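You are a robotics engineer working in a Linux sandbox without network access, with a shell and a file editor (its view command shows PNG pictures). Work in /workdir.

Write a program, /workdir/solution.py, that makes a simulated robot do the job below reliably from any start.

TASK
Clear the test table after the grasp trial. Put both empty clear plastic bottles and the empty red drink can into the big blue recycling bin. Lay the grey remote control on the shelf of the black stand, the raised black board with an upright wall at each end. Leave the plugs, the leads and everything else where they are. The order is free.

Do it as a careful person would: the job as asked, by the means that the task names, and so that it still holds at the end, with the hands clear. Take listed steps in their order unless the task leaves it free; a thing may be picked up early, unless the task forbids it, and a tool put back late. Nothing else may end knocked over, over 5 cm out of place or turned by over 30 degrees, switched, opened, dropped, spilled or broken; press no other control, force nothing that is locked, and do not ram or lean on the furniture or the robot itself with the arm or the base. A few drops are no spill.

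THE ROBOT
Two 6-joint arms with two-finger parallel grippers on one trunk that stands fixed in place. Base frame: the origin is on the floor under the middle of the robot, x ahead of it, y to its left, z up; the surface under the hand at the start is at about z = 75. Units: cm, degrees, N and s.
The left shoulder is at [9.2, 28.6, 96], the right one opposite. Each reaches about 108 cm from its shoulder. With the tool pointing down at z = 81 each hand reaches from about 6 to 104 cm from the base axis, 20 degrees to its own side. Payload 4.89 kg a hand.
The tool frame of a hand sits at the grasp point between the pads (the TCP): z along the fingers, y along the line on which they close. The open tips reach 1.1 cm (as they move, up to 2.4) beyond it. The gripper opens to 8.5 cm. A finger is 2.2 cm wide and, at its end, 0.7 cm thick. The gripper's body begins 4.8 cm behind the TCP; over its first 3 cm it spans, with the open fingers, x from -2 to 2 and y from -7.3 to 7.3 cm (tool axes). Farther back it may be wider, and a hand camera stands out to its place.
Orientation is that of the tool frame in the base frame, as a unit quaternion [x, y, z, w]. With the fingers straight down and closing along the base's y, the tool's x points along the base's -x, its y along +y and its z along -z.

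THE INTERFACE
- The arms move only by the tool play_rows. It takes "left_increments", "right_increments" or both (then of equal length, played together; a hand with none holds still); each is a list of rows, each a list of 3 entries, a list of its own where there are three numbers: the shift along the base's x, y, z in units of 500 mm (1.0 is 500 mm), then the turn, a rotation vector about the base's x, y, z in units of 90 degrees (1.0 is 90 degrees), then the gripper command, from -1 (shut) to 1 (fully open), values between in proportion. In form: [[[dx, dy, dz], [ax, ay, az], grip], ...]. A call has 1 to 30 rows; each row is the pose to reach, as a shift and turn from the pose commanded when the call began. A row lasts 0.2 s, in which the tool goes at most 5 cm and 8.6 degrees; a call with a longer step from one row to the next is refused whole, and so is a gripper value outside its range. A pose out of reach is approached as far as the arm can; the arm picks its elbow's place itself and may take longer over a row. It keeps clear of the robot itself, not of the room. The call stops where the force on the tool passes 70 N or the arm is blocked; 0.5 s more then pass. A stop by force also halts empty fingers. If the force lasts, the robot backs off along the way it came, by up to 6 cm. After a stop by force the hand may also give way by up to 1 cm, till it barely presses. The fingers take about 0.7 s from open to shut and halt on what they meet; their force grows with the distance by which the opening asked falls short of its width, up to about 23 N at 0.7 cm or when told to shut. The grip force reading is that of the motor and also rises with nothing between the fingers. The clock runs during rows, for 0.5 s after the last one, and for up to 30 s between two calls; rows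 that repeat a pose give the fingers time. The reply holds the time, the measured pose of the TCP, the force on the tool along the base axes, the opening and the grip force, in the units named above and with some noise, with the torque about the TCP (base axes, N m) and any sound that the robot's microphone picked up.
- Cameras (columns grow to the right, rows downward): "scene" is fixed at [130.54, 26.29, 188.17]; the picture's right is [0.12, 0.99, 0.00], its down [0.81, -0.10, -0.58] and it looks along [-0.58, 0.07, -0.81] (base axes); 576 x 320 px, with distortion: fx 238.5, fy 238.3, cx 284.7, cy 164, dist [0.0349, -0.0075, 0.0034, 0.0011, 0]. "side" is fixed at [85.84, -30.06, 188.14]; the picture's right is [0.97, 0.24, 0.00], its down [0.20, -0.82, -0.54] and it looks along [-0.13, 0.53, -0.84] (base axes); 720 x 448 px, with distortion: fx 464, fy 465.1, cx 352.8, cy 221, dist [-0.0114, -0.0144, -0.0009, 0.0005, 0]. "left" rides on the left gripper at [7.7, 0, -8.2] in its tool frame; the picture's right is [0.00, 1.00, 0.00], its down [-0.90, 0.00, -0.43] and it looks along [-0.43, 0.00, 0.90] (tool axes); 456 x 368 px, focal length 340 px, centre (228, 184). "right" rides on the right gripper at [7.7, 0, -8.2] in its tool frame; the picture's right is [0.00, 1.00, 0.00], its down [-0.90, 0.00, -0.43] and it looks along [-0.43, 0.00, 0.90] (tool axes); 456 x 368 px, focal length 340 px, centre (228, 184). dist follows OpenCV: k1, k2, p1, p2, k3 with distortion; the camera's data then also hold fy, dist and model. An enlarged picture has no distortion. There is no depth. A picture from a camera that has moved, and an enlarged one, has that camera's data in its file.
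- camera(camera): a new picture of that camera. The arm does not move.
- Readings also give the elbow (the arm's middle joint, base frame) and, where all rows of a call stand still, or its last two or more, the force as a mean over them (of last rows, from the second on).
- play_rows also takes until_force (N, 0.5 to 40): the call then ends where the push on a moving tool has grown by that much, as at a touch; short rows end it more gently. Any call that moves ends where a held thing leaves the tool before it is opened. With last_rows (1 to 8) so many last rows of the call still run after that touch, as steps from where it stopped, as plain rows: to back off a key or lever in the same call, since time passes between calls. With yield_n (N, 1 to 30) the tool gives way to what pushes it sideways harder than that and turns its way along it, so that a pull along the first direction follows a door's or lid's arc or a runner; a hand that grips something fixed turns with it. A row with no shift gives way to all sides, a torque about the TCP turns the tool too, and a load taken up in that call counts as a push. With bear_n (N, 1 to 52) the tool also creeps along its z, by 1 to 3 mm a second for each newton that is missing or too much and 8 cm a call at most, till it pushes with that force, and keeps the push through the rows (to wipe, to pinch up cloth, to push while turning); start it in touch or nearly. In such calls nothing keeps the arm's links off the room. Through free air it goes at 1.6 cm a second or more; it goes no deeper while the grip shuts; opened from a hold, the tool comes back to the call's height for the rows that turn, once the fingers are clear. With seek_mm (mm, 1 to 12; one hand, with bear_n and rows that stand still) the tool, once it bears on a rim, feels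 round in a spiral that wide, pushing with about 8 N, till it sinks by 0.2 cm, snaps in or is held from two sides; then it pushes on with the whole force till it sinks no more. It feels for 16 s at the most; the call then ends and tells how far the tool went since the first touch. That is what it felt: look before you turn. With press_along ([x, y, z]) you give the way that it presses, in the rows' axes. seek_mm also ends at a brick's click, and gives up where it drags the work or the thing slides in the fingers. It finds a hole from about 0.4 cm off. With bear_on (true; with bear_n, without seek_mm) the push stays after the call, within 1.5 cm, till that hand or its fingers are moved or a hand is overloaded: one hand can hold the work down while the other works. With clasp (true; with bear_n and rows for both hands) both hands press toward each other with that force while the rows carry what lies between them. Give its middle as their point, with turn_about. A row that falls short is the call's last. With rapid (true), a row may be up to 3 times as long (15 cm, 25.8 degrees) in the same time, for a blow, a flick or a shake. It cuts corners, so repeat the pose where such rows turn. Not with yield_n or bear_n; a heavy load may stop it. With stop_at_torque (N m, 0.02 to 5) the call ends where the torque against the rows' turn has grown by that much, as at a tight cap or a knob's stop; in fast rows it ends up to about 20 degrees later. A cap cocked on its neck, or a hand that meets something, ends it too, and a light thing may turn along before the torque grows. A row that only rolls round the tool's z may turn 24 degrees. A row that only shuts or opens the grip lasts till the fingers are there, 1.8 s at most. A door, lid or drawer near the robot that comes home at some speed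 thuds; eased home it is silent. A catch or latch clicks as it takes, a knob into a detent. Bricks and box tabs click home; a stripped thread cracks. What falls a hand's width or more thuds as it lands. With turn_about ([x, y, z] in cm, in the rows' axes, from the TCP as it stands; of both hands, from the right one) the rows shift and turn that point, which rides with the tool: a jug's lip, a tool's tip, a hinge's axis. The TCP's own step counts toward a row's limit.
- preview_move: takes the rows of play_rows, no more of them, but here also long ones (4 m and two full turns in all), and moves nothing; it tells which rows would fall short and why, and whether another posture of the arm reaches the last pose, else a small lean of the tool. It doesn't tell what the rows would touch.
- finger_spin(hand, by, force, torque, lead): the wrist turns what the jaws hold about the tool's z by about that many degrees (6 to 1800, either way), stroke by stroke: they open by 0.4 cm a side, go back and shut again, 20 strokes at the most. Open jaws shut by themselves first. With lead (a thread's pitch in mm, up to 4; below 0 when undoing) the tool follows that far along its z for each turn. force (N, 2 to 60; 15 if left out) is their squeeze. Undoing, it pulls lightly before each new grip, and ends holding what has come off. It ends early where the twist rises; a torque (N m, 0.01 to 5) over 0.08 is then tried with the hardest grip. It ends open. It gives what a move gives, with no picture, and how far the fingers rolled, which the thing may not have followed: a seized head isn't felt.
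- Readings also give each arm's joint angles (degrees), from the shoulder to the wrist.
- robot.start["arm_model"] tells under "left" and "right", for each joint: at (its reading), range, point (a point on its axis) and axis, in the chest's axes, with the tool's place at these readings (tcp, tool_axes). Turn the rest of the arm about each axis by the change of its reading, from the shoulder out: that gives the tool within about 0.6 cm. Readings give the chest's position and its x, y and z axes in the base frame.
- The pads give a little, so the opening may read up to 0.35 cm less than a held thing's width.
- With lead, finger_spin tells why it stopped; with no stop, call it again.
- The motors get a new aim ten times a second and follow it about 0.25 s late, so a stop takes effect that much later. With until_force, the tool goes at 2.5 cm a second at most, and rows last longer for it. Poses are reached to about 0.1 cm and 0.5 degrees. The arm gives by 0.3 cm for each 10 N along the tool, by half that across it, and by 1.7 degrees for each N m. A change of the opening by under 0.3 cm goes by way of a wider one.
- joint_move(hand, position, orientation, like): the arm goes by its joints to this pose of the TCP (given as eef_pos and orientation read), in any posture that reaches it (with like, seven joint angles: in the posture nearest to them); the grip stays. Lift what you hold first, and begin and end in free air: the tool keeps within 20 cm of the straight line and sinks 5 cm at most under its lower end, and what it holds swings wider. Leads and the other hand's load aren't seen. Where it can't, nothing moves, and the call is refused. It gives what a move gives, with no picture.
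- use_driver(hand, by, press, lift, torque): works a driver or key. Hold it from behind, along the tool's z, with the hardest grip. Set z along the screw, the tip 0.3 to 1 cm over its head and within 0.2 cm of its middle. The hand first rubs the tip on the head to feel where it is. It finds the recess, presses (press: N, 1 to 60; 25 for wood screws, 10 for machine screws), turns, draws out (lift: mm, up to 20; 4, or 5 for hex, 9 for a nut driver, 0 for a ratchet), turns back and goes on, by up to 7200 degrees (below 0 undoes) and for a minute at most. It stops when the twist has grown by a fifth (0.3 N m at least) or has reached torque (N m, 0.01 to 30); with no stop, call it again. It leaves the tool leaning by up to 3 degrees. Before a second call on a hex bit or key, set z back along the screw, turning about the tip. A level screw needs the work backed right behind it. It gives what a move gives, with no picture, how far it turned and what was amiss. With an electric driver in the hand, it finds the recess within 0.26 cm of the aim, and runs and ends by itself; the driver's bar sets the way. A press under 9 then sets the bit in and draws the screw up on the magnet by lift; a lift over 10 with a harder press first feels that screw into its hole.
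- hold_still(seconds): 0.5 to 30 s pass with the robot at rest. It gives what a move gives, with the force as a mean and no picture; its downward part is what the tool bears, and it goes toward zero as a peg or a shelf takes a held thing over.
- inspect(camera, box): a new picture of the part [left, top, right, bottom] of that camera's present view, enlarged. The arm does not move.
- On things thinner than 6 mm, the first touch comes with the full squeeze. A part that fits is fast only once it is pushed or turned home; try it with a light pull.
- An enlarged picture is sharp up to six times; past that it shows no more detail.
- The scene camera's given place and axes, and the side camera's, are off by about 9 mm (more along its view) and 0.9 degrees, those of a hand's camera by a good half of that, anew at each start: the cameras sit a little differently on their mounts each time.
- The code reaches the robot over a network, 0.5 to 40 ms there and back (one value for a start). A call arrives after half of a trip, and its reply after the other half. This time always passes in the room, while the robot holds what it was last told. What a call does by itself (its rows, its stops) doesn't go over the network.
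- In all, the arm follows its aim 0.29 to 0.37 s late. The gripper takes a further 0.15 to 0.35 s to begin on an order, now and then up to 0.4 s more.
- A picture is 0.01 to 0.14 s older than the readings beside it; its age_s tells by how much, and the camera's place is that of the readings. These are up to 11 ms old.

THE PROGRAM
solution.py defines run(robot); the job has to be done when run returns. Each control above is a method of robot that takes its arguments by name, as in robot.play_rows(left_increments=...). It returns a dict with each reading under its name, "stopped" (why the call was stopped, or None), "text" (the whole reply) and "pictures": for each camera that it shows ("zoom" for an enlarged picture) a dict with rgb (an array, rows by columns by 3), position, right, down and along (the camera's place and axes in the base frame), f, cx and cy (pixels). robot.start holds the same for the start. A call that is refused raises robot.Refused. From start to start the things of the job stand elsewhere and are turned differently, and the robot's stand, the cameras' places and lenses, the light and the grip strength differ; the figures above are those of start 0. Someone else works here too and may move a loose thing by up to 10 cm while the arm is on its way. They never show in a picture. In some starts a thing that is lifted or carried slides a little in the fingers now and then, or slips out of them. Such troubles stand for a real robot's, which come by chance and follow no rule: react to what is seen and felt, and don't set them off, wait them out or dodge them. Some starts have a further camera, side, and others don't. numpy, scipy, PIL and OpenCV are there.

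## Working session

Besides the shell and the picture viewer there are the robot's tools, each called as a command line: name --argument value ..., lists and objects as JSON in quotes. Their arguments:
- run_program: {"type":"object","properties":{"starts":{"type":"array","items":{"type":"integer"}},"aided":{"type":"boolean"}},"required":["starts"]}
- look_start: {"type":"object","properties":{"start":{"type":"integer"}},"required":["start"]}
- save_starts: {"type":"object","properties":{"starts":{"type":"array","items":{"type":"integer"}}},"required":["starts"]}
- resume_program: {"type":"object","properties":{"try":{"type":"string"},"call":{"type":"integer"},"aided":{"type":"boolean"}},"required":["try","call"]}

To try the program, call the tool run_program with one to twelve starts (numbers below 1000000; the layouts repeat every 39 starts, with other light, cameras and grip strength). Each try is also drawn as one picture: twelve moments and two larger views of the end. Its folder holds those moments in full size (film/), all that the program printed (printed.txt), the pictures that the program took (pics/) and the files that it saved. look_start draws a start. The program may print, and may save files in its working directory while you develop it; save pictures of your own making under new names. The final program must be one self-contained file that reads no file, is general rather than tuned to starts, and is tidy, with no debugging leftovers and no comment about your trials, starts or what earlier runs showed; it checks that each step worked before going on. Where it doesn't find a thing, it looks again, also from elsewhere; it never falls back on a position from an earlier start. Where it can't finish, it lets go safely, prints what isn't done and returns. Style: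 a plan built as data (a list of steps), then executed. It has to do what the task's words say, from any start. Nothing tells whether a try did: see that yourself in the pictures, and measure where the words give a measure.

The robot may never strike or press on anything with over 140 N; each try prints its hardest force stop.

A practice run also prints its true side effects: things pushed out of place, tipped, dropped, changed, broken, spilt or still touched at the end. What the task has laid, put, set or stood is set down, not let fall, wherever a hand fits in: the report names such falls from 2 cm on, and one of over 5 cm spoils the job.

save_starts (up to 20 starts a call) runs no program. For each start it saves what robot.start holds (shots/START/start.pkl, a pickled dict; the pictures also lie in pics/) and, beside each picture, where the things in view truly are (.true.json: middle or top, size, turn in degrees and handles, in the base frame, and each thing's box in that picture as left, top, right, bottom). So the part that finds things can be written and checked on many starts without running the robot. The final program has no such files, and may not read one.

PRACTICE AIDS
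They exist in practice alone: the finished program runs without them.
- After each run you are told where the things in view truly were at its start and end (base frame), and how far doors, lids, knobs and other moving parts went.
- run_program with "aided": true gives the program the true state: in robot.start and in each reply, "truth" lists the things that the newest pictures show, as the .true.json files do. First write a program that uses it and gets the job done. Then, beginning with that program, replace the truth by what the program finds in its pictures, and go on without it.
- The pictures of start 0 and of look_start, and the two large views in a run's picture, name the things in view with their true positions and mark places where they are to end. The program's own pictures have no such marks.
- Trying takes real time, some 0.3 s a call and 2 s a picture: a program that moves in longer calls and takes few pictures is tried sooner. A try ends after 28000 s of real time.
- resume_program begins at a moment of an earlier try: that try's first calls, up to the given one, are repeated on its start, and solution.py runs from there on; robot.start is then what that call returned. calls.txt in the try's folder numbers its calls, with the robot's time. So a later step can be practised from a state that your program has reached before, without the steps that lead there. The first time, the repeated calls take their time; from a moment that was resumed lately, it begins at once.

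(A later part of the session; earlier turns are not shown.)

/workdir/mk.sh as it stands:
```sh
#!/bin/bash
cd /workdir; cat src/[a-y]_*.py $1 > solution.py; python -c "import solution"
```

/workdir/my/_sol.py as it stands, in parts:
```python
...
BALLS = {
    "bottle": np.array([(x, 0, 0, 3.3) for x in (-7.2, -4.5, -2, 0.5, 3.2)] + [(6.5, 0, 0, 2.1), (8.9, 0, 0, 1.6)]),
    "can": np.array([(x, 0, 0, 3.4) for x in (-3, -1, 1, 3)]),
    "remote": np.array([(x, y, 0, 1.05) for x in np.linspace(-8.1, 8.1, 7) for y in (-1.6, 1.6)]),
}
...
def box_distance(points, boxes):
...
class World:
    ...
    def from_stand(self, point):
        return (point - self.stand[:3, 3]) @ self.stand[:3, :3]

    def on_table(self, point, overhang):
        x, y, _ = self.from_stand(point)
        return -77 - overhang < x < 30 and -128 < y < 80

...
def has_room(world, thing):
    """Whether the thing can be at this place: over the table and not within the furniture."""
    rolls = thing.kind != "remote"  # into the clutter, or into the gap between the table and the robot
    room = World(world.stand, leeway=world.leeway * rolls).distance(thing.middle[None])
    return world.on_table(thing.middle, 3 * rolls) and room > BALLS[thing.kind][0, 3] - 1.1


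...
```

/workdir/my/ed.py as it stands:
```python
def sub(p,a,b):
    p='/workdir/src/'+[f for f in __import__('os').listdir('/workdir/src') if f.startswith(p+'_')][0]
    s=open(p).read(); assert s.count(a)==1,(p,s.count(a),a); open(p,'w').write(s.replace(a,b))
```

```bash
cd /workdir && cat src/h_work.py src/i_plan.py
```

```text
# ---------------------------------------------------------------- the work

WANTED = {"can": 1, "bottle": 2, "remote": 1}
CONVINCING = {"bottle": 0.26, "can": 0.3, "remote": 0.32, "bin": 0.15}  # the quality of a Sighting that is believed
SQUEEZE = {"bottle": 13, "can": 9, "remote": 16}  # N; empty bottles and cans are easily crushed
LOOKOUTS = PARKED + np.array([(0, 0, 0, 0, 0, 0), (0, 0, 0, 0, 20, 0), (0, 0, 0, 0, -20, 0), (-30, 10, 0, 20, 0, 0)])
OVER_NEAR_TABLE = PARKED + np.array([(0, 0, 0, -22, 0, 0), (0, 0, 0, -16, -18, 0), (18, 0, 0, -20, 0, 0),
                                     (0, 0, 0, -24, -32, 0)])
# The points to look at, measured from the foot of the stand's middle.
VANTAGE_POINTS = np.array([(-14, -44, 0), (-40, 10, 0), (-64, 22, 0), (-62, -12, 0), (8, -40, 0), (-38, -22, 0), (-56, -50, 0),
                           (-62, -88, 0), (0, 0, 25), (-60, 56, 0), (-22, 28, 0), (10, 28, 0)], float)
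OVER_THINGS, OVER_BIN = TABLE + 13, TABLE + BIN_HEIGHT + 2


def believed(sighting):
    return sighting is not None and sighting.quality > CONVINCING[sighting.thing.kind] and sighting.seen > 0.6


class Worker:
    """Looks, plans and acts, and checks what came of it."""

    def __init__(self, robot):
        self.body, self.world = Body(robot), World(floor=OVER_BIN)
        self.eyes = Eyes(robot, self.body)
        self.rng = np.random.default_rng(0)
        self.bin_home = None      # where the bin belongs
        self.bin_measured = None  # where it was when last measured from above
        self.scene_error = None   # of its place as the scene camera sees it
        self.loads = {}           # for the hand that holds a thing, that thing's balls
        self.last_seen = None     # where to begin looking for a thing that is gone
        self.doubted = None       # where a thing last seemed to have been moved from
        self.look_alikes = []     # what seemed to be a thing until it was seen from close by

    # -- getting about

    def clearance(self, hand, joints):
        self.world.joints = {name: self.body.joints(name) for name in HANDS}
        return self.world.clearance(hand, joints, self.body.opening(hand), self.loads.get(hand))

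    def at_rest(self):
        """The room as it is when the idle arm has been parked."""
        return replace(self.world, joints=dict.fromkeys(HANDS, PARKED))

    def travel(self, hand, joints):
        for _ in range(8):
            if np.abs(joints - self.body.joints(hand)).max() < 1:
                return
            path = find_path(self.body.joints(hand), joints, partial(self.clearance, hand), self.rng)
            if not path:
                break
            legs = legs_of(path, partial(self.world.near_bin, hand, load=self.loads.get(hand)))
            if all(self.go_along(hand, *leg) for leg in legs):
                return
        raise Trouble("there is no free way")

    def go_along(self, hand, start, end, near_bin):
        """One leg of a path; near the bin after a glance at it, and feeling the way down. False calls for a new path."""
        if near_bin and self.glance_at_bin():
            return False
        sinks = tool_pose(hand, end)[2, 3] < tool_pose(hand, start)[2, 3]
        care = {"step": 1.0, "until_force": 5} if near_bin and sinks else {}
        stopped = self.body.sweep(hand, start, end, **care)
        if stopped and not by_slip(stopped):
            self.body.sweep(hand, self.body.joints(hand), start, step=2)
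            raise Trouble("the arm met something on its way")
        if stopped and hand in self.loads and not self.body.holds(hand):
            raise Trouble(stopped)
        return not stopped

    def park(self, hand):
        if np.abs(PARKED - self.body.joints(hand)).max() > 3:
            self.travel(hand, PARKED)

    def go_to(self, hand, pose):
        self.park(other(hand))
        self.travel(hand, solve_joints(hand, pose))

    # -- looking

    def look_at(self, point, distance, tilt, avoid):
        """A view of the point by a free hand, unlike those to avoid, to which it is added. None where there is none."""
        postures = {hand: self.body.joints(hand) for hand in HANDS if hand not in self.loads}
        found = plan_view(self.at_rest(), postures, point, distance, tilt, avoid)
        if not found:
            return None
        hand, pose = found
        avoid.append(pose @ CAMERA)
        try:
            self.go_to(hand, pose)
        except Trouble:
            return None
        self.body.set_grip(hand, FULL_OPENING)
        return self.eyes.from_hand(hand)

    def missing(self):
        return [kind for kind, count in WANTED.items() if sum(t.kind == kind for t in self.world.things) < count]

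    def waiting(self, kind):
        """The things of this kind that are not yet in their place, the most promising first."""
        things = [t for t in self.world.things if t.kind == kind and not self.world.in_place(t)]
        return sorted(things, key=lambda t: (t.setbacks, t.middle[0]))

    def sightings(self, view, kinds, known):
        """The believed Sightings outside the bin that are none of the known things, the best first."""
        view.cover(map(shell, known))
        sightings = [s for s in sight_things(view, self.world, kinds) if believed(s) and not self.world.in_bin(s.thing)]
        return sorted(sightings, key=lambda sighting: -sighting.quality)

    def notice(self, view):
        """Adds the missing things that this view shows."""
        for sighting in self.sightings(view, self.missing(), self.world.things + self.look_alikes):
            thing = sighting.thing
            if thing.kind in self.missing() and all(np.linalg.norm(t.middle - thing.middle) > 4.5 for t in self.world.things):
                self.world.things.append(thing)

    def search(self, kinds):
        """Looks the table over from two sides, and into the bin, until a thing of these kinds is missing no more."""
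        points = list(place_points(self.world.stand, VANTAGE_POINTS))
        if self.last_seen is not None:
            points = sorted([np.r_[self.last_seen[:2], TABLE], *points], key=lambda p: np.linalg.norm(p - self.last_seen))
        stations = [(point, []) for point in points]
        self.world.floor = OVER_THINGS
        try:
            for tilt, leeway in ((24, 0), (36, 10)):
                self.world.leeway = leeway
                for point, avoid in stations:
                    if not set(kinds) & set(self.missing()):
                        return
                    view = self.look_at(point, 52, tilt, avoid)
                    if view:
                        self.notice(view)
                self.look_alikes = []
                self.look_for_stray(kinds)
        finally:
            self.world.floor, self.world.leeway = TABLE, 0

    def look_for_stray(self, kinds):
        """Adds a bottle or the can that slipped out of the fingers and is seen to have fallen into the bin."""
        kinds = [kind for kind in kinds if kind in self.missing() and kind != "remote"]
        if kinds and self.last_seen is not None and np.linalg.norm(self.last_seen[:2] - self.world.bin) < 2 * BIN_RIM:
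            spot = self.new_in_bin(self.world.things)
            if spot is not None:
                self.world.things.append(Thing(kinds[0], frame(np.r_[spot, BIN_FLOOR + OUTLINES[kinds[0]][-1, 0]], Z, X)))

    def examine(self, thing):
        """Measures the thing's pose from close by, and forgets the thing when it is not there."""
        others, avoid = self.world.without(thing).things, []
        for _ in range(3):
            view = self.look_at(thing.middle, 32, 36 if thing.standing else 0, avoid)
            if not view:
                continue
            sightings = self.sightings(view, [thing.kind], others) + [fit([view], thing)]
            sightings = [s for s in sightings if believed(s) and np.linalg.norm(s.thing.middle - thing.middle) < 16]
            if sightings:
                seen = max(sightings, key=lambda sighting: sighting.quality).thing
                centred = np.linalg.norm(seen.middle - thing.middle) < 3.8
                thing.pose, avoid = seen.pose, []
                if centred:
                    if thing.kind == "remote":
                        thing.pose = frame(thing.middle, thing.axis, Z if shows_buttons(view, thing) else -Z)
                    return
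        self.world = self.world.without(thing)
        self.look_alikes.append(thing)
        raise Trouble(f"the {thing.kind} is not where it was seen")

    def measure_bin(self, carried=False):
        """Measures the bin's place from above and returns the view. Where someone else has put it, it belongs."""
        avoid = []
        for distance in (42, 42, 55, 55):
            view = self.look_at(np.r_[self.world.bin, TABLE + BIN_HEIGHT], distance, 0, avoid)
            sighting = view and sight_bin([view])
            if believed(sighting):
                break
        else:
            raise Trouble("the bin is not to be seen")
        spot = sighting.thing.middle[:2]
        if self.bin_measured is None:
            self.bin_home = spot
        elif not carried and np.linalg.norm(spot - self.bin_measured) > 3:
            self.bin_home = self.bin_home + spot - self.bin_measured
        self.world.shift_bin(spot)
        self.bin_measured = spot
        from_afar, _ = self.bin_from_afar(spot)
        self.scene_error = self.scene_error if from_afar is None else from_afar - spot
        return view

    def new_in_bin(self, known):
        """Where the bin is seen to hold something besides the known things, or None."""
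        view = self.measure_bin()
        view.cover(map(shell, known))
        return stray_in_bin(view, self.world.bin)

    def bin_from_afar(self, spot):
        return track_bin(self.eyes.from_afar(np.r_[spot, TABLE + BIN_HEIGHT / 2]), spot)

    def glance_at_bin(self):
        """Takes note if the scene camera shows that the bin has been moved, and tells whether it did."""
        if self.scene_error is None:
            return False
        expected = self.world.bin + self.scene_error
        seen, gain = self.bin_from_afar(expected)
        if seen is None or gain < 0.12 or np.linalg.norm(seen - expected) < 2.5:
            return False
        self.world.shift_bin(seen - self.scene_error)
        return True

    def follow_bin(self):
        """Measures the bin anew if it seems to have been moved since it was last measured, and tells whether it did."""
        self.glance_at_bin()
        if np.linalg.norm(self.world.bin - self.bin_measured) < 1:
            return False
        self.measure_bin()
        return True

    # -- handling

    def go_in(self, reach, thing):
        """Goes to the hover pose, makes sure that nothing has been moved and goes on to the goal."""
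        self.body.set_grip(reach.hand, reach.opening)
        try:
            self.go_to(reach.hand, reach.hover)
        except Trouble:
            self.world.shunned.append(reach)
            raise
        if self.follow_bin():
            raise Trouble("the bin has been moved")
        false_alarm = self.doubted is not None and np.linalg.norm(self.doubted - thing.middle) < 1
        if not false_alarm and not still_there(self.eyes.from_hand(reach.hand), thing):
            self.doubted = thing.middle
            raise Trouble(f"the {thing.kind} seems to have been moved")
        if self.body.glide(reach.hand, reach.goal, step=0.5, until_force=4):
            touch = self.body.pose(reach.hand)
            if not thing.setbacks or np.linalg.norm((touch - reach.goal)[:3, 3]) > 1.3:
                self.body.glide(reach.hand, reach.hover)
                self.world.shunned.append(reach)
                raise Trouble("the hand met something on its way in")
            reach.goal = shifted(touch, 0.2 * Z)  # a thing that has fallen may lie on something, such as a lead
            self.body.glide(reach.hand, reach.goal)

    def take(self, thing, grasp, reach):
        hand = reach.hand
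        self.go_in(reach, thing)
        if not self.body.squeeze(hand, grasp.width, SQUEEZE[thing.kind]):
            self.world.shunned.append(reach)
            self.body.set_grip(hand, reach.opening)
            self.body.glide(hand, reach.hover)
            raise Trouble(f"the fingers missed the {thing.kind}")
        self.world = self.world.without(thing)
        self.loads[hand] = load_of(thing.kind, grasp.held)
        self.body.glide(hand, shifted(reach.goal, 1.5 * Z), step=0.6)
        self.body.glide(hand, reach.hover, step=1.5)

    def check_hold(self, hand, kind):
        if not self.body.holds(hand):
            self.loads, self.last_seen = {}, self.body.pose(hand)[:3, 3]
            raise Trouble(f"the {kind} slipped out of the fingers")

    def carry(self, kind, transfer):
        """Brings the held thing to where it touches down: at its place or, failing that, where it was taken."""
        hand, reach, grasp, tried = transfer.place.hand, transfer.place, transfer.grasp, []
        for attempt in range(8):
            self.check_hold(hand, kind)
            if attempt:
                reach = attempt < 6 and transfer.destination(self.at_rest(), hand, kind, grasp.held, grasp.width, tried=tried)
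                reach = reach or transfer.pick
            try:
                self.go_to(hand, reach.hover)
                if attempt < 4 and self.follow_bin():
                    continue
            except Trouble:
                self.check_hold(hand, kind)
                self.world.shunned.append(reach)
                continue
            self.check_hold(hand, kind)
            short = self.lower(kind, reach)
            if self.body.holds(hand) and (short < 2.5 or len(tried) > 2):
                return reach
            tried.append((reach.goal @ grasp.held)[:3, 3])
            self.body.glide(hand, reach.hover)
        raise Trouble(f"there is no place for the {kind}")

    def lower(self, kind, reach):
        """Lowers the held thing until it touches. Returns how far short of the goal that was."""
        hand = reach.hand
        if not self.body.glide(hand, shifted(reach.goal, 1.5 * Z), step=0.5, until_force=4):
            self.body.glide(hand, shifted(reach.goal, -0.8 * Z), step=0.15, until_force=2.5)
        askew = kind == "remote" and self.body.pose(hand)[2, 3] > reach.goal[2, 3] + 0.6
        if askew and self.body.holds(hand):
            self.body.glide(hand, reach.goal, step=0.3, until_force=8)
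        return self.body.pose(hand)[2, 3] - reach.goal[2, 3]

    def release(self, hand, opening, way_out):
        self.body.set_grip(hand, opening)
        self.loads = {}
        start = self.body.pose(hand)
        self.body.glide(hand, shifted(start, 4 * unit(way_out)), step=1)
        self.body.glide(hand, shifted(start, way_out), step=2)

    def set_down(self, kind, transfer):
        """Brings the held thing to its place and looks at what came of it."""
        reach = self.carry(kind, transfer)
        placed = Thing(kind, reach.goal @ transfer.grasp.held)
        self.world.things.append(placed)
        self.last_seen = placed.middle
        self.release(reach.hand, reach.opening, (reach.hover - self.body.pose(reach.hand))[:3, 3])
        if self.world.in_bin(placed):
            if self.new_in_bin(self.world.things[:-1]) is None:
                self.world.things.pop()
                raise Trouble(f"the {kind} is not to be seen in the bin")
        elif self.world.in_place(placed):
            self.examine(placed)

    def shift(self, thing, transfer):
        self.take(thing, transfer.grasp, transfer.pick)
        self.set_down(thing.kind, transfer)

    def take_over(self, offer, reach, grasp):
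        """Offers the held remote and closes the other hand on it. Tells whether that worked."""
        try:
            self.go_to(offer.hand, offer.goal)
            self.body.set_grip(reach.hand, reach.opening)
            self.travel(reach.hand, solve_joints(reach.hand, reach.hover))
        except Trouble:
            return False
        arrived = self.body.holds(offer.hand) and not self.body.glide(reach.hand, reach.goal, step=0.5, until_force=4)
        if arrived and self.body.squeeze(reach.hand, grasp.width, SQUEEZE["remote"]):
            return True
        self.body.set_grip(reach.hand, reach.opening)
        self.body.glide(reach.hand, reach.hover)
        return False

    def turn_over(self, remote, handover):
        offer, onward = handover.offer, handover.onward
        self.take(remote, handover.grasp, handover.pick)
        if not self.take_over(offer, onward.pick, onward.grasp):
            self.set_down("remote", Transfer(handover.grasp, handover.pick, handover.pick, reach_onto_shelf))
            self.world.shunned.append(handover.pick)
            raise Trouble("the other hand missed the remote")
        self.release(offer.hand, offer.opening, (offer.hover - offer.goal)[:3, 3])
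        self.loads[onward.pick.hand] = load_of("remote", onward.grasp.held)
        self.set_down("remote", replace(onward, pick=onward.place))

    def swing(self, remote, swing):
        hand = swing.pick.hand
        self.go_in(swing.pick, remote)
        self.body.glide(hand, shifted(swing.pick.goal, swing.stroke), step=0.5, until_force=10)
        self.body.glide(hand, shifted(self.body.pose(hand), -0.08 * swing.stroke), step=1)
        self.body.glide(hand, shifted(self.body.pose(hand), 6 * Z))
        remote.pose = swing.outcome

    def move_bin(self, spot, reach):
        """Pinches the bin's rim and carries it just above the table."""
        hand = reach.hand
        self.go_in(reach, bin_at(self.world.bin))
        self.body.set_grip(hand, 0)
        self.body.glide(hand, shifted(reach.goal, 0.6 * Z), step=0.3)
        for corner in bin_route(self.world.bin, spot)[1:]:
            if self.body.glide(hand, shifted(reach.goal, np.r_[corner - self.world.bin, 0.6]), step=0.5, until_force=10):
                break
        self.body.glide(hand, shifted(self.body.pose(hand), -0.6 * Z), step=0.3)
        self.bin_measured = self.world.bin + (self.body.pose(hand) - reach.goal)[:2, 3]
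        self.world.shift_bin(self.bin_measured)
        self.release(hand, reach.opening, 7 * Z)
        self.measure_bin(carried=True)

    def let_go(self):
        """Sets whatever is still held down on what is under it."""
        for hand in list(self.loads):
            start = self.body.pose(hand)
            self.body.glide(hand, shifted(start, (TABLE - start[2, 3]) * Z), step=0.5, until_force=3)
            self.last_seen = self.body.pose(hand)[:3, 3]
            self.release(hand, min(self.body.opening(hand) + 2, FULL_OPENING), start[:3, 3] - self.last_seen + 2 * Z)

    def advance(self, thing):
        """One move toward bringing the thing to its place."""
        self.last_seen, self.world.leeway = thing.middle, thing.leeway
        self.examine(thing)
        self.follow_bin()
        if self.world.in_place(thing):
            return
        move = plan_job(self.at_rest(), thing)
        if isinstance(move, Swing):
            self.swing(thing, move)
        elif isinstance(move, Handover):
            self.turn_over(thing, move)
        elif move:
            self.shift(thing, move)
        else:
            self.measure_bin()
            spot = find_bin_spot(self.at_rest(), thing, self.bin_home)
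            if spot is None:
                self.world.shunned = []
                thing.leeway += 4
                raise Trouble(f"the {thing.kind} is out of reach")
            self.move_bin(spot, plan_bin_move(self.at_rest(), spot))

    # -- the steps of the plan

    def calibrate(self):
        self.stand_clear()
        for hand in HANDS:
            for posture in OVER_NEAR_TABLE:
                if hand not in self.eyes.calibrated:
                    self.travel(hand, posture)
                    self.eyes.from_hand(hand)
            self.park(hand)

    def overviews(self):
        """Wide views of the table, time after time from other postures."""
        for posture in LOOKOUTS:
            for hand in HANDS:
                self.travel(hand, posture)
            yield [self.eyes.from_hand(hand) for hand in HANDS] + [self.eyes.from_afar()]

    def find_bin(self):
        for views in self.overviews():
            sighting = sight_bin(views)
            if sighting and sighting.cue > 0.3:
                self.world.bin = sighting.thing.middle[:2]
                self.measure_bin()
                self.world.floor = OVER_THINGS
                return
        raise Trouble("the bin is not to be seen")

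    def find_stand(self):
        for views in self.overviews():
            rough, avoid = rough_stand(views), []
            shelf = place_points(rough, np.array([(-12, 0, SHELF_HEIGHT)]))[0]
            close = [view for view in (self.look_at(shelf, 55, 30, avoid) for _ in range(2)) if view]
            pose, quality = fit_stand(close + views[:2], rough)
            if quality > 0.2:
                self.world.stand = pose
                return
        raise Trouble("the stand is not to be seen")

    def find_things(self):
        self.search(WANTED)
        if self.missing():
            raise Trouble("not seen: " + ", ".join(self.missing()))

    def deliver(self, kind, count):
        """Works until so many things of this kind are in their place."""
        self.world.shunned = []
        for thing in self.world.things:
            thing.setbacks = 0
        for _ in range(24):
            if sum(t.kind == kind and self.world.in_place(t) for t in self.world.things) >= count:
                return
            if not self.waiting(kind):
                self.search([kind])
                if kind in self.missing() and not self.waiting(kind):
                    raise Trouble(f"the {kind} is not to be seen")
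                continue
            thing = self.waiting(kind)[0]
            try:
                self.advance(thing)
            except Trouble as trouble:
                print(f"{trouble}; trying again")
                self.let_go()
                thing.setbacks += 1
                if all(t.setbacks >= 6 for t in self.waiting(kind) + [thing]):
                    raise
        raise Trouble("too many attempts")

    def restore_bin(self):
        for _ in range(6):
            if np.linalg.norm(self.world.bin - self.bin_home) < 2.5:
                return
            try:
                self.measure_bin()
                way_back = plan_bin_return(self.at_rest(), self.bin_home)
                if way_back:
                    self.move_bin(*way_back)
            except Trouble as trouble:
                print(f"{trouble}; trying again")
        raise Trouble("the bin cannot be brought back")

    def stand_clear(self):
        for hand in sorted(HANDS, key=lambda hand: -self.body.pose(hand)[2, 3]):
            self.park(hand)


# ---------------------------------------------------------------- the plan

@dataclass
class Step:
    aim: str
    action: callable
    essential: bool = False  # the later steps cannot do without it


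PLAN = [
    Step("calibrate the hand cameras", Worker.calibrate, essential=True),
    Step("find the recycling bin", Worker.find_bin, essential=True),
    Step("find the black stand", Worker.find_stand, essential=True),
    Step("find the bottles, the can and the remote", Worker.find_things),
    Step("put the can into the bin", partial(Worker.deliver, kind="can", count=1)),
    Step("put one bottle into the bin", partial(Worker.deliver, kind="bottle", count=1)),
    Step("put the other bottle into the bin", partial(Worker.deliver, kind="bottle", count=2)),
    Step("lay the remote on the shelf", partial(Worker.deliver, kind="remote", count=1)),
    Step("leave the bin where it belongs", Worker.restore_bin),
    Step("bring the hands clear", Worker.stand_clear),
]


def execute(worker, steps):
    """Carries the steps out. Returns those that are not done, each with the reason."""
    undone = []
    for i, step in enumerate(steps):
        try:
            step.action(worker)
        except Trouble as trouble:
            undone.append((step, trouble))
            if step.essential:
                return undone + [(later, "not begun") for later in steps[i + 1:]]
    return undone


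def run(robot):
    worker, steps = Worker(robot), PLAN
    for _ in range(3):
        undone = execute(worker, steps)
        if not undone:
            print("All is done.")
            return
        steps = PLAN[PLAN.index(undone[0][0]):]
    for step, reason in undone:
        print(f"Not done: {step.aim} ({reason})")
```

```bash
cd /workdir && cat src/g_eyes.py src/c_body.py; cat my/t62.py my/z_leads.py my/z_log.py; diff my/solution_045.py <(cat src/[a-y]_*.py)
```

```text
# ---------------------------------------------------------------- the cameras

CORNERS = unit(grid(*[(-1, 0, 1)] * 3).T)
FINGER = np.array([(x, y, z) for x in (-1.25, 1.25) for y, z in ((-0.1, 0.15), (0.9, 0.15), (-0.1, -5), (3.4, -5))])


def around(centres, radii):
    """For each ball, points that enclose it."""
    return centres[:, None] + (radii[:, None, None] + 1) * CORNERS


def shell(thing):
    """Points that enclose a thing."""
    balls = BALLS[thing.kind]
    return around(place_points(thing.pose, balls[:, :3]), balls[:, 3]).reshape(-1, 3)


class Eyes:
    """Takes pictures and turns them into Views in which the robot itself is covered up."""

    def __init__(self, robot, body):
        self.robot, self.body = robot, body
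        self.albums = {hand: [robot.start["pictures"][hand]] for hand in HANDS}
        self.whites = {"scene": white_of(robot.start["pictures"]["scene"]["rgb"])}
        self.mounts, self.calibrated = {}, set()

    def calibrate(self, hand, picture):
        """Learns the camera's white and its mount from one more picture of the open fingers."""
        album = self.albums[hand]
        album.append(picture)
        self.whites[hand] = white_of(np.vstack([picture["rgb"] for picture in album]))
        self.mounts[hand], quality = find_mount(album, self.whites[hand])
        if len(album) > 2 and quality > 0.88 or len(album) > 15:
            self.calibrated.add(hand)

    def robot_parts(self, but=None):
        parts = []
        for hand in HANDS:
            parts += list(around(*arm_balls(hand, self.body.joints(hand))[:2]))
            if hand != but:
                balls = hand_balls(self.body.opening(hand))
                parts += list(around(place_points(self.body.pose(hand), balls[:, :3]), balls[:, 3]))
        return parts

    def from_hand(self, hand):
        picture = self.robot.camera(camera=hand)["pictures"][hand]
        if hand not in self.calibrated and self.body.opening(hand) > FULL_OPENING - 0.15:
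            self.calibrate(hand, picture)
        view = View(picture, self.whites[hand], self.mounts[hand])
        finger = FINGER + (0, self.body.opening(hand) / 2, tip_reach(self.body.opening(hand)))
        fingers = [place_points(self.body.pose(hand), finger * mirror) for mirror in HANDS.values()]
        view.cover(fingers + self.robot_parts(but=hand))
        return view

    def from_afar(self, point=None, radius=32):
        """The scene camera's view, all of it or enlarged around a point."""
        scene = self.robot.start["pictures"]["scene"]
        size = np.array(scene["rgb"].shape[1::-1])
        box = np.r_[0, 0, size]
        if point is not None:
            x, y, depth = np.array([scene["right"], scene["down"], scene["along"]]) @ (point - scene["position"])
            half = np.minimum(radius * scene["f"] / depth / size[1], 0.5) * size
            middle = np.clip((scene["cx"], scene["cy"]) + scene["f"] * np.array([x, y]) / depth, half, size - half)
            box = np.r_[middle - half, middle + half]
        picture = self.robot.inspect(camera="scene", box=np.round(box).astype(int).tolist())["pictures"]["zoom"]
        view = View(picture, self.whites["scene"])
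        view.cover(self.robot_parts())
        return view


# ---------------------------------------------------------------- driving the robot

PAD_GIVE = 0.16        # the pads close by this much on a thing before they press
GRIP_STIFFNESS = 28.0  # N for each further cm by which the asked opening falls short of its width


class Trouble(Exception):
    """A step did not work as planned."""


def pose_line(a, b, shares):
    """The poses that lie these shares of the way from a to b."""
    turn = Rotation.from_matrix(b[:3, :3] @ a[:3, :3].T).as_rotvec()
    poses = shifted(a, np.outer(shares, b[:3, 3] - a[:3, 3]))
    poses[:, :3, :3] = Rotation.from_rotvec(np.outer(shares, turn)).as_matrix() @ a[:3, :3]
    return poses


def steps_of(poses):
    """The shift and the turn from each pose to the next."""
    turns = Rotation.from_matrix(poses[1:, :3, :3] @ np.swapaxes(poses[:-1, :3, :3], 1, 2))
    return np.linalg.norm(np.diff(poses[:, :3, 3], axis=0), axis=1), np.degrees(turns.magnitude())


def eased(rows):
    """Shares of a way of so many full-speed rows, with a soft start and end."""
    speeds = np.r_[0.35, 0.7, np.ones(max(int(np.ceil(rows - 2.1)), 0)), 0.7, 0.35] if rows > 1 else np.ones(2)
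    return np.cumsum(speeds) / speeds.sum()


def by_slip(stopped):
    return bool(stopped) and "left the tool" in stopped


class Body:
    """The robot's readings and moves, in poses and joint angles."""

    def __init__(self, robot):
        self.robot, self.readings = robot, dict(robot.start)
        self.grip = {hand: FULL_OPENING for hand in HANDS}

    def pose(self, hand):
        pose = np.eye(4)
        pose[:3, :3] = Rotation.from_quat(self.readings[hand + "_orientation"]).as_matrix()
        pose[:3, 3] = self.readings[hand + "_eef_pos"]
        return pose

    def joints(self, hand):
        return np.delete(np.array(self.readings[hand + "_joint angles"], float), 2)

    def opening(self, hand):
        return self.readings[hand + "_opening"]

    def play(self, hand, poses, **options):
        """Goes through the poses, one for each row. Returns why it was stopped, or None."""
        for first in range(0, len(poses), 30):
            here, part = self.pose(hand), poses[first:first + 30]
            shifts = (part[:, :3, 3] - here[:3, 3]) / 50
            turns = Rotation.from_matrix(part[:, :3, :3] @ here[:3, :3].T).as_rotvec(degrees=True) / 90
            grip = 2 * self.grip[hand] / FULL_OPENING - 1
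            rows = [[shift.tolist(), turn.tolist(), grip] for shift, turn in zip(shifts, turns)]
            try:
                self.readings.update(self.robot.play_rows(**{hand + "_increments": rows}, **options))
            except self.robot.Refused as refusal:
                raise Trouble(f"a move was refused: {refusal}") from refusal
            if self.readings["stopped"]:
                return self.readings["stopped"]
        return None

    def glide(self, hand, goal, step=2.5, **options):
        """A straight move of the tool, by at most step cm in a row. A feeling move ends where the held thing is lost."""
        for _ in range(100):
            shift, turn = steps_of(np.array([self.pose(hand), goal]))
            stopped = self.play(hand, pose_line(self.pose(hand), goal, eased(max(shift[0] / step, turn[0] / 6))), **options)
            if not by_slip(stopped) or options and not self.holds(hand):
                break
        return stopped

    def sweep(self, hand, start, end, step=4.0, **options):
        """A move in which all joints turn evenly, by at most step cm of the tool in a row."""
        line = joint_line(start, end, 0.5)
        shifts, turns = steps_of(tool_pose(hand, line))
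        rows = np.maximum.reduce([shifts / 4, turns / 7, np.abs(np.diff(line, axis=0)).max(1) / 8]) * 4 / step
        rows = np.r_[0, np.cumsum(rows)]
        shares = np.interp(eased(rows[-1]) * rows[-1], rows, np.linspace(0, 1, len(line)))
        return self.play(hand, tool_pose(hand, start + np.outer(np.r_[shares, 1, 1], end - start)), **options)

    def set_grip(self, hand, opening):
        if opening != self.grip[hand]:
            self.grip[hand] = float(opening)
            self.play(hand, np.array([self.pose(hand)] * 2))

    def squeeze(self, hand, width, force):
        """Closes on a thing of about this width with about this force. Tells whether something is held.

        The first touch is a firm one, because fingers that barely touch may push on with their whole force."""
        asked = width - PAD_GIVE - force / GRIP_STIFFNESS
        while asked > max(width - 1.4, 0):
            self.set_grip(hand, asked)
            self.readings.update(self.robot.hold_still(seconds=0.5))
            missing = force - self.readings[hand + "_finger_force"]
            if missing < 0.25 * force:
                return self.opening(hand) < width + 0.6
            asked -= max(missing / GRIP_STIFFNESS, 0.08)
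        return False

    def holds(self, hand):
        return self.readings[hand + "_finger_force"] > 2
from lib import *
import pickle,re
KINDS={'drink can':'can','water bottle':'bottle','remote control':'remote'}
n=0
for f in sorted(glob.glob('/workdir/runs/0[24][2-9]_*/log.pkl')):
    run=os.path.dirname(f)
    try: L=pickle.load(open(f,'rb')); wh,mo=pickle.load(open(run+'/eyes.pkl','rb')); m=re.search(r'stand \[ *([-\d.]+) +([-\d.]+)',open(run+'/trace.txt').read()); sx,sy=map(float,m.groups())
    except Exception as e: continue
    w=World(frame([sx,sy,75],X,Z),leeway=10)
    for i,e in enumerate(L):
        if e['cam'] not in HANDS or e['note'] not in('search','examine','find_stand') or 'truth' not in e['reply']: continue
        p=e['reply']['pictures'][e['cam']]; v=View(p,wh[e['cam']],mo[e['cam']])
        px=v.project(place_points(w.stand,np.array([[5.,-18,3]])))[0]
        if not(0<px[0]<456 and 0<px[1]<368): continue
        n+=1
        for s in sight_things(v,w,['can','bottle']):
            d=min([np.linalg.norm(np.array(t['centre'])-s.thing.middle) for t in e['reply']['truth'] if KINDS.get(t['name'])==s.thing.kind],default=99)
            if d>6 and s.quality>0.12 and s.seen>0.5: print(run[-12:],i+1,s.thing.kind,w.from_stand(s.thing.middle).round(),round(s.quality,2),round(s.seen,2))
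print(n)

import os,time
DR=np.random.default_rng(int(time.time()*1000)%2**31)
TODO=[1]; _sweep=Body.sweep
def sweep(s,hand,a,b,**k):
    w=W[0]
    if not TODO[0] or hand not in w.loads or len(w.loads[hand])!=14: return _sweep(s,hand,a,b,**k)
    line=joint_line(a,b,0.5); P=tool_pose(hand,line)[:,:3,3]; y=w.world.from_stand(P)[:,1]
    hit=np.flatnonzero(y>DR.uniform(-26,-21))
    if not len(hit): return _sweep(s,hand,a,b,**k)
    TODO[0]=0
    if hit[0]>0: _sweep(s,hand,a,line[hit[0]],**k)
    s.set_grip(hand,FULL_OPENING); print('DROP remote',s.pose(hand)[:3,3].round(),w.world.from_stand(s.pose(hand)[:3,3]).round())
    return 'the held thing left the tool'
Body.sweep=sweep
PLAN[4:7]=[]


import pickle, sys
KINDS={'drink can':'can','water bottle':'bottle','remote control':'remote','recycling bin':'bin'}
LOG=[]; TRUE={}
class Spy:
    def __init__(s,robot): s.r,s.start,s.Refused,s.last,s.body=robot,robot.start,robot.Refused,None,None
    def __getattr__(s,name):
        def call(**k):
            r=getattr(s.r,name)(**k)
            if name in('camera','inspect'):
                f=sys._getframe(2); note=f.f_code.co_name; note=f.f_back.f_code.co_name if note=='look_at' else note
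                LOG.append(dict(cam=k['camera'] if name=='camera' else 'zoom',note=note,reply=r,readings={a:b for a,b in W[0].body.readings.items() if a not in('pictures','truth')}))
                for kind in set(KINDS.values()):
                    t=[t for t in r.get('truth',[]) if KINDS.get(t['name'])==kind]
                    if t: TRUE[kind]=t
            return r
        return call
W=[]
def yaw_of(t): return np.degrees(np.arctan2(t.axis[1],t.axis[0]))
def vs(t):
    s=f"{t.kind}{t.middle.round(1).tolist()}{'S' if t.standing else int(yaw_of(t))}".replace(' ','')
    if t.kind not in TRUE: return s
    u=min(TRUE[t.kind],key=lambda u:np.linalg.norm(u['centre'][:2]-t.middle[:2]))
    a=0 if t.standing else (yaw_of(t)-u['yaw']+(0 if t.kind=='remote' else 90)+180)%360-180
    if t.kind!='bottle': a=(a+90)%180-90
    return s+f" err {np.linalg.norm(u['centre'][:2]-t.middle[:2]):.1f} {a:.0f}d t{u['tilt']}"
import builtins,re
TRACE=open('trace.txt','w')
def say(*a,loud=False):
    line=' '.join(map(str,(f"{W[0].body.readings['time_s']:.0f} p{len(LOG)}",*a))); TRACE.write(line+'\n'); TRACE.flush()
    big=[float(x) for x in re.findall(r'err ([\d.]+)',line)]
    if loud or max(big,default=0)>(2 if 'search' in line else 0.7) or re.search(r'mount|MOVED|touch [2-9]|touch 1\.[5-9]|STOP(?!.*left the tool)',line): builtins.print(line[:200])
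def print(*a): say(*a,loud=True)
def after(cls,name,f):
    g=getattr(cls,name) if cls else globals()[name]
    def h(*a,**k):
        r=g(*a,**k); f(r,*a); return r
    h.__name__=name
    setattr(cls,name,h) if cls else globals().__setitem__(name,h)
_init=Worker.__init__
def init(s,robot): W.append(s); _init(s,robot)
Worker.__init__=init
def desc(p):
    if not p: return 'none'
    if isinstance(p,Swing): return f'swing {p.pick.hand[0]} {p.pick.score:.1f}'
    return (p.destination.func.__name__+' ' if isinstance(p.destination,partial) else 'direct ')+f"{p.pick.hand[0]} t{np.degrees(np.arccos(-p.pick.goal[2,2])):.0f} y{p.pick.goal[2,1]:.2f} o{np.linalg.inv(p.grasp.held)[0,3]:.0f} {p.pick.score:.1f} {p.place.score:.1f}"
after(Worker,'examine',lambda r,s,t:say('exam',vs(t)))
after(Worker,'search',lambda r,s,k:say('search',' | '.join(vs(t) for t in s.world.things if not s.world.in_bin(t))))
after(Worker,'measure_bin',lambda r,s,*a:say(vs(bin_at(s.world.bin))))
after(Worker,'glance_at_bin',lambda r,s:r and say('BIN SEEMED MOVED',vs(bin_at(s.world.bin))))
def afar(r,s,at):
    spot,gain=r; T=TRUE.get('bin')
    if s.scene_error is None or not T: return
    true=np.array(T[0]['centre'][:2])
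    if spot is None: say('afar none 0')
    else: say('afar off %.1f belief %.1f at 0 gain %.2f'%(np.linalg.norm(spot-s.scene_error-true),np.linalg.norm(s.world.bin-true),gain))
after(Worker,'bin_from_afar',afar)
after(Worker,'lower',lambda r,s,k,reach:(r>0.8 or r<-0.5) and say(f'touch {r:.1f}',s.body.readings[reach.hand+'_finger_force']))
after(None,'fit_stand',lambda r,*a:say('stand',r[0][:2,3].round(1),np.degrees(r[0][1,0]).round(1),round(float(r[1]),2)))
after(None,'find_mount',lambda r,a,w:len(a)>4 and r[1]<0.88 and say('mount',len(a),round(r[1],2)))
after(Body,'play',lambda r,s,h,p:r and 'changed by' not in r and say('STOP',r[:100]))
after(Worker,'take_over',lambda r,s,o,*a:print('takeover',r,o.hand,o.goal[:3,3].round(),s.body.readings[other(o.hand)+'_finger_force'],s.body.opening(other(o.hand))))
_shift,_swing,_run=Worker.shift,Worker.swing,run
def shift(s,t,m): say(' ',desc(m)); _shift(s,t,m)
def swing(s,t,m): say(' ',desc(m)); _swing(s,t,m)
Worker.shift,Worker.swing=shift,swing
def run(robot):
    try: _run(Spy(robot))
    finally:
        [print(l) for l in W[0].body.readings['text'].split('\n') if 'hardest' in l]
        pickle.dump(LOG,open('log.pkl','wb')); pickle.dump((W[0].whites if 0 else W[0].eyes.whites,W[0].eyes.mounts),open('eyes.pkl','wb'))
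188,190d187
<     (-27, 27, -21, -15, 0, 2),              # its base plate
<     (-8, 27, -19, -15, 0, 9),               # the leads that hang out of it
<     (-8, 27, -22, -15, 0, 5),
203c200
< # The same for small things with gaps between them, into which something may roll.
---
> # The same for low and small things, onto which or between which something may fall.
204a202,204
>     (-27, 27, -21, -15, 0, 2),              # the stand's base plate
>     (-8, 27, -19, -15, 0, 9),               # the leads that hang out of the stand
>     (-8, 27, -22, -15, 0, 5),
525,528c525,531
<         """A straight move of the tool, by at most step cm in a row."""
<         shift, turn = steps_of(np.array([self.pose(hand), goal]))
<         stopped = self.play(hand, pose_line(self.pose(hand), goal, eased(max(shift[0] / step, turn[0] / 6))), **options)
<         return self.glide(hand, goal, step) if by_slip(stopped) and not options else stopped
---
>         """A straight move of the tool, by at most step cm in a row. A feeling move ends where the held thing is lost."""
>         for _ in range(100):
>             shift, turn = steps_of(np.array([self.pose(hand), goal]))
>             stopped = self.play(hand, pose_line(self.pose(hand), goal, eased(max(shift[0] / step, turn[0] / 6))), **options)
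>             if not by_slip(stopped) or options and not self.holds(hand):
>                 break
>         return stopped
1672,1674c1675,1681
<             self.body.glide(reach.hand, reach.hover)
<             self.world.shunned.append(reach)
<             raise Trouble("the hand met something on its way in")
---
>             touch = self.body.pose(reach.hand)
>             if not thing.setbacks or np.linalg.norm((touch - reach.goal)[:3, 3]) > 1.3:
>                 self.body.glide(reach.hand, reach.hover)
>                 self.world.shunned.append(reach)
>                 raise Trouble("the hand met something on its way in")
>             reach.goal = shifted(touch, 0.2 * Z)  # a thing that has fallen may lie on something, such as a lead
>             self.body.glide(reach.hand, reach.goal)
```

```bash
cd /workdir && cat my/ed.py && cd my && cat > e60.py <<'EOF'
from ed import *
sub('b', '''# The same for low and small things, onto which or between which something may fall.
CLUTTER = np.array([
    (-27, 27, -21, -15, 0, 2),              # the stand's base plate
    (-8, 27, -19, -15, 0, 9),               # the leads that hang out of the stand
    (-8, 27, -22, -15, 0, 5),
''', '''# The same for low and small things, onto which or between which something may fall.
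STAND_FOOT = np.array([
    (-27, 27, -21, -15, 0, 2),              # the stand's base plate
    (-8, 27, -19, -15, 0, 9),               # the leads that hang out of the stand
    (-8, 27, -22, -15, 0, 5),
], float)
CLUTTER = np.array([
    *STAND_FOOT,
''')
sub('f', '''    return world.on_table(thing.middle, 3 * rolls) and room > BALLS[thing.kind][0, 3] - 1.1
''', '''    room = np.minimum(room, box_distance(world.from_stand(thing.middle)[None], STAND_FOOT))
    return world.on_table(thing.middle, 3 * rolls) and room > BALLS[thing.kind][0, 3] - 1.1
''')
EOF
python e60.py && cd .. && ./mk.sh && cd my && OMP_NUM_THREADS=1 timeout 550 python -u t62.py
```

```text
def sub(p,a,b):
    p='/workdir/src/'+[f for f in __import__('os').listdir('/workdir/src') if f.startswith(p+'_')][0]
    s=open(p).read(); assert s.count(a)==1,(p,s.count(a),a); open(p,'w').write(s.replace(a,b))
/022_start23 69 can [-33.  40.   3.] 0.12 1.0
/023_start23 27 can [-30.  39.   6.] 0.12 1.0
477
```

```bash
cd /workdir && ./mk.sh "my/z_log.py my/z_leads.py"
```

```text
(no output)
```

run_program --starts '[14,37,5,21]' --aided true

```text
start 14: the program ran to its end; ended at 473 s after 222 calls; force stops 0; side effects: none; picture: runs/050_start14/film.png
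truly, at the start (base frame, cm): water bottle middle [69.4, -34.9, 78.1], turned -121.0 degrees; recycling bin middle [31.1, -4.3, 88.5], turned 88.0 degrees; water bottle middle [83.1, -19.7, 78.1], turned -21.0 degrees; drink can middle [28.4, 25.6, 81.1], turned -6.0 degrees; remote control middle [100.7, -28.5, 75.9], turned -66.0 degrees; black stand shelf top [96.8, 14.8, 100.6], turned -90.0 degrees
truly, at the end (base frame, cm): water bottle middle [69.4, -34.9, 78.1], turned -121.0 degrees; recycling bin middle [30.1, -4.1, 88.5], turned 79.0 degrees; water bottle middle [75.0, -24.9, 78.4], turned 14.0 degrees; drink can middle [28.4, 25.6, 81.1], turned -6.0 degrees; remote control middle [82.3, 12.1, 101.5], turned 60.0 degrees; black stand shelf top [96.8, 14.8, 100.6], turned -90.0 degrees
truly, parts that move: remote power button slides from 0 (shut) to 1 (open) mm: -0 at the start, -0 to -0 on the way, -0 at the end; remote page four button slides from 0 (shut) to 1 (open) mm: -0 at the start, -0 to -0 on the way, -0 at the end; remote page two button slides from 0 (shut) to 1 (open) mm: -0 at the start, -0 to -0 on the way, -0 at the end; remote page three button slides from 0 (shut) to 1 (open) mm: -0 at the start, -0 to -0 on the way, -0 at the end; remote page one button slides from 0 (shut) to 1 (open) mm: -0 at the start, -0 to -0 on the way, -0 at the end; remote dimmer button slides from 0 (shut) to 1 (open) mm: -0 at the start, -0 to -0 on the way, -0 at the end; remote brighter button slides from 0 (shut) to 1 (open) mm: -0 at the start, -0 to -0 on the way, -0 at the end; rail carriage slides from 0 (shut) to 90 (open) mm: 0 at the start, 0 to 0 on the way, 0 at the end
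172 p38 DROP remote [ 93.  -9. 107.] [ -5. -24.  32.]
172 p38 the remote slipped out of the fingers; trying again
181 p41 search bottle[83.2,-19.7,78.2]-110 err 9.7 -35d t92 | bottle[69.6,-34.8,78.2]148 err 0.2 -0d t90 | can[28.3,25.5,81.1]S err 0.1 0d t0 | remote[94.5,-8.5,76.0]169 err 1.4 -15d t7
208 p48 the remote is out of reach; trying again
236 p54 the remote is out of reach; trying again
347 p71 the remote seems to have been moved; trying again
473 p87 All is done.

start 37: the program ran to its end; ended at 936 s after 415 calls; force stops 0; side effects: remote was dropped, not set down; remote control was let fall 39 cm into its place; picture: runs/050_start37/film.png
truly, at the start (base frame, cm): water bottle middle [69.4, -34.9, 78.1], turned -121.0 degrees; recycling bin middle [31.1, -9.6, 88.5], turned -72.0 degrees; water bottle middle [83.1, -19.7, 78.1], turned -21.0 degrees; drink can middle [38.0, 25.0, 81.1], turned 5.0 degrees; remote control middle [98.8, -29.6, 75.9], turned -80.0 degrees; black stand shelf top [96.8, 14.8, 100.6], turned -90.0 degrees
truly, at the end (base frame, cm): water bottle middle [69.3, -35.0, 78.1], turned -122.0 degrees; recycling bin middle [33.0, -7.2, 88.5], turned -78.0 degrees; water bottle middle [87.8, -21.6, 78.1], turned -165.0 degrees; drink can middle [38.0, 25.0, 81.1], turned 5.0 degrees; remote control middle [92.5, -13.6, 76.4], turned -81.0 degrees; black stand shelf top [96.8, 14.8, 100.6], turned -90.0 degrees
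truly, parts that move: remote power button slides from 0 (shut) to 1 (open) mm: -0 at the start, -0 to -0 on the way, -0 at the end; remote page four button slides from 0 (shut) to 1 (open) mm: -0 at the start, -0 to -0 on the way, -0 at the end; remote page two button slides from 0 (shut) to 1 (open) mm: -0 at the start, -0 to -0 on the way, -0 at the end; remote page three button slides from 0 (shut) to 1 (open) mm: -0 at the start, -0 to -0 on the way, -0 at the end; remote dimmer button slides from 0 (shut) to 1 (open) mm: -0 at the start, -0 to -0 on the way, -0 at the end; remote page one button slides from 0 (shut) to 1 (open) mm: -0 at the start, -0 to -0 on the way, -0 at the end; remote brighter button slides from 0 (shut) to 1 (open) mm: -0 at the start, -0 to -0 on the way, -0 at the end; rail carriage slides from 0 (shut) to 90 (open) mm: 0 at the start, 0 to 0 on the way, 0 at the end
243 p40 DROP remote [ 88.  -7. 118.] [ -8. -22.  43.]
243 p40 the remote slipped out of the fingers; trying again
251 p42 search bottle[82.6,-19.6,78.2]-110 err 5.5 146d t90 | bottle[69.0,-34.8,78.2]148 err 0.3 1d t90 | can[37.4,24.8,81.1]S err 0.7 0d t0 | remote[92.2,-13.7,76.0]97 err 0.3 0d t6
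264 p46 the hand met something on its way in; trying again
271 p50 the remote seems to have been moved; trying again
283 p53 the hand met something on its way in; trying again
295 p56 the hand met something on its way in; trying again
307 p60 the remote is out of reach; trying again
343 p63 the hand met something on its way in; trying again
502 p82 the hand met something on its way in; trying again
520 p85 the hand met something on its way in; trying again
536 p89 the hand met something on its way in; trying again
549 p94 the remote is out of reach; trying again
582 p97 the hand met something on its way in; trying again
613 p102 the hand met something on its way in; trying again
703 p114 the hand met something on its way in; trying again
796 p125 the hand met something on its way in; trying again
818 p128 the hand met something on its way in; trying again
832 p131 the hand met something on its way in; trying again
854 p135 the remote is out of reach; trying again
878 p138 the hand met something on its way in; trying again
936 p150 Not done: lay the remote on the shelf (the hand met something on its way in)

start 5: the program ran to its end; ended at 333 s after 161 calls; force stops 0; side effects: none; picture: runs/050_start5/film.png
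truly, at the start (base frame, cm): water bottle middle [69.4, -34.9, 78.1], turned -121.0 degrees; recycling bin middle [32.1, -0.9, 88.5], turned 83.0 degrees; water bottle middle [83.1, -19.7, 78.1], turned -21.0 degrees; drink can middle [56.1, 21.3, 81.1], turned -26.0 degrees; remote control middle [105.4, -31.1, 75.9], turned 73.0 degrees; black stand shelf top [96.8, 14.8, 100.6], turned -90.0 degrees
truly, at the end (base frame, cm): water bottle middle [69.4, -35.0, 78.1], turned -121.0 degrees; recycling bin middle [32.1, -0.9, 88.5], turned 83.0 degrees; water bottle middle [75.2, -22.9, 78.4], turned 19.0 degrees; drink can middle [56.1, 21.3, 81.1], turned -26.0 degrees; remote control middle [85.3, 14.7, 101.5], turned -59.0 degrees; black stand shelf top [96.8, 14.8, 100.6], turned -90.0 degrees
truly, parts that move: remote page three button slides from 0 (shut) to 1 (open) mm: -0 at the start, -0 to -0 on the way, -0 at the end; remote page one button slides from 0 (shut) to 1 (open) mm: -0 at the start, -0 to -0 on the way, -0 at the end; remote brighter button slides from 0 (shut) to 1 (open) mm: -0 at the start, -0 to -0 on the way, -0 at the end; remote page four button slides from 0 (shut) to 1 (open) mm: -0 at the start, -0 to -0 on the way, -0 at the end; remote page two button slides from 0 (shut) to 1 (open) mm: -0 at the start, -0 to -0 on the way, -0 at the end; remote dimmer button slides from 0 (shut) to 1 (open) mm: -0 at the start, -0 to -0 on the way, -0 at the end; remote power button slides from 0 (shut) to 1 (open) mm: -0 at the start, -0 to 0.3 on the way, -0 at the end; remote battery cover slides from 0 (shut) to 52 (open) mm: -0 at the start, -0 to -0 on the way, 0 at the end
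24 p6 mount 5 0.85
28 p8 mount 6 0.85
33 p10 mount 7 0.85
38 p13 mount 8 0.85
80 p20 mount 9 0.85
137 p30 mount 10 0.85
160 p37 mount 11 0.85
183 p39 DROP remote [ 92.  -7. 111.] [ -5. -22.  36.]
183 p39 the remote slipped out of the fingers; trying again
189 p40 mount 12 0.85
197 p42 mount 13 0.84
202 p44 mount 14 0.83
202 p44 search bottle[83.6,-19.9,78.2]-110 err 8.9 -40d t93 | bottle[69.9,-35.0,78.2]148 err 0.5 -1d t90 | can[56.2,20.9,81.1]S err 0.4 0d t0 | remote[95.1,-16.1,76.0]76 err 0.2 -0d t177
211 p46 mount 15 0.84
243 p53 mount 16 0.84
284 p56 takeover True right [ 48. -38. 107.] 34.0 5.34
333 p60 All is done.

start 21: the program ran to its end; ended at 743 s after 345 calls; force stops 0; side effects: remote was dropped, not set down; remote control was let fall 28 cm into its place; picture: runs/050_start21/film.png
truly, at the start (base frame, cm): water bottle middle [69.4, -64.9, 78.1], turned -121.0 degrees; recycling bin middle [32.0, -48.9, 88.5], turned -92.0 degrees; water bottle middle [83.1, -49.7, 78.1], turned -21.0 degrees; drink can middle [47.8, 6.0, 81.1], turned -39.0 degrees; remote control middle [98.3, -60.9, 75.9], turned 81.0 degrees; black stand shelf top [96.7, -15.2, 100.6], turned -90.0 degrees
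truly, at the end (base frame, cm): water bottle middle [69.4, -64.9, 78.1], turned -121.0 degrees; recycling bin middle [32.1, -48.6, 88.5], turned -94.0 degrees; water bottle middle [79.8, -49.8, 78.1], turned -6.0 degrees; drink can middle [47.8, 6.0, 81.1], turned -39.0 degrees; remote control middle [86.5, -43.8, 76.5], turned -99.0 degrees; black stand shelf top [96.7, -15.2, 100.6], turned -90.0 degrees
truly, parts that move: remote brighter button slides from 0 (shut) to 1 (open) mm: -0 at the start, -0 to -0 on the way, -0 at the end; remote power button slides from 0 (shut) to 1 (open) mm: -0 at the start, -0 to -0 on the way, -0 at the end; remote page one button slides from 0 (shut) to 1 (open) mm: -0 at the start, -0 to -0 on the way, -0 at the end; remote dimmer button slides from 0 (shut) to 1 (open) mm: -0 at the start, -0 to -0 on the way, -0 at the end; remote page three button slides from 0 (shut) to 1 (open) mm: -0 at the start, -0 to -0 on the way, -0 at the end; remote page two button slides from 0 (shut) to 1 (open) mm: -0 at the start, -0 to -0 on the way, -0 at the end; remote page four button slides from 0 (shut) to 1 (open) mm: -0 at the start, -0 to -0 on the way, -0 at the end; rail carriage slides from 0 (shut) to 90 (open) mm: 0 at the start, 0 to 0 on the way, 0 at the end
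185 p32 DROP remote [ 94. -36. 107.] [ -3. -21.  32.]
185 p32 the remote slipped out of the fingers; trying again
325 p58 search bottle[69.3,-64.9,78.2]148 err 0.1 -0d t90 | bottle[83.1,-49.8,78.2]-111 err 3.3 -15d t91 | can[47.7,6.1,81.1]S err 0.2 0d t0
560 p94 search bottle[69.3,-64.9,78.2]148 err 0.1 -0d t90 | bottle[83.1,-49.8,78.2]-111 err 3.3 -15d t91 | can[47.7,6.1,81.1]S err 0.2 0d t0
737 p124 search bottle[69.3,-64.9,78.2]148 err 0.1 -0d t90 | bottle[83.1,-49.8,78.2]-111 err 3.3 -15d t91 | can[47.7,6.1,81.1]S err 0.2 0d t0
743 p124 Not done: lay the remote on the shelf (the remote is not to be seen)
```

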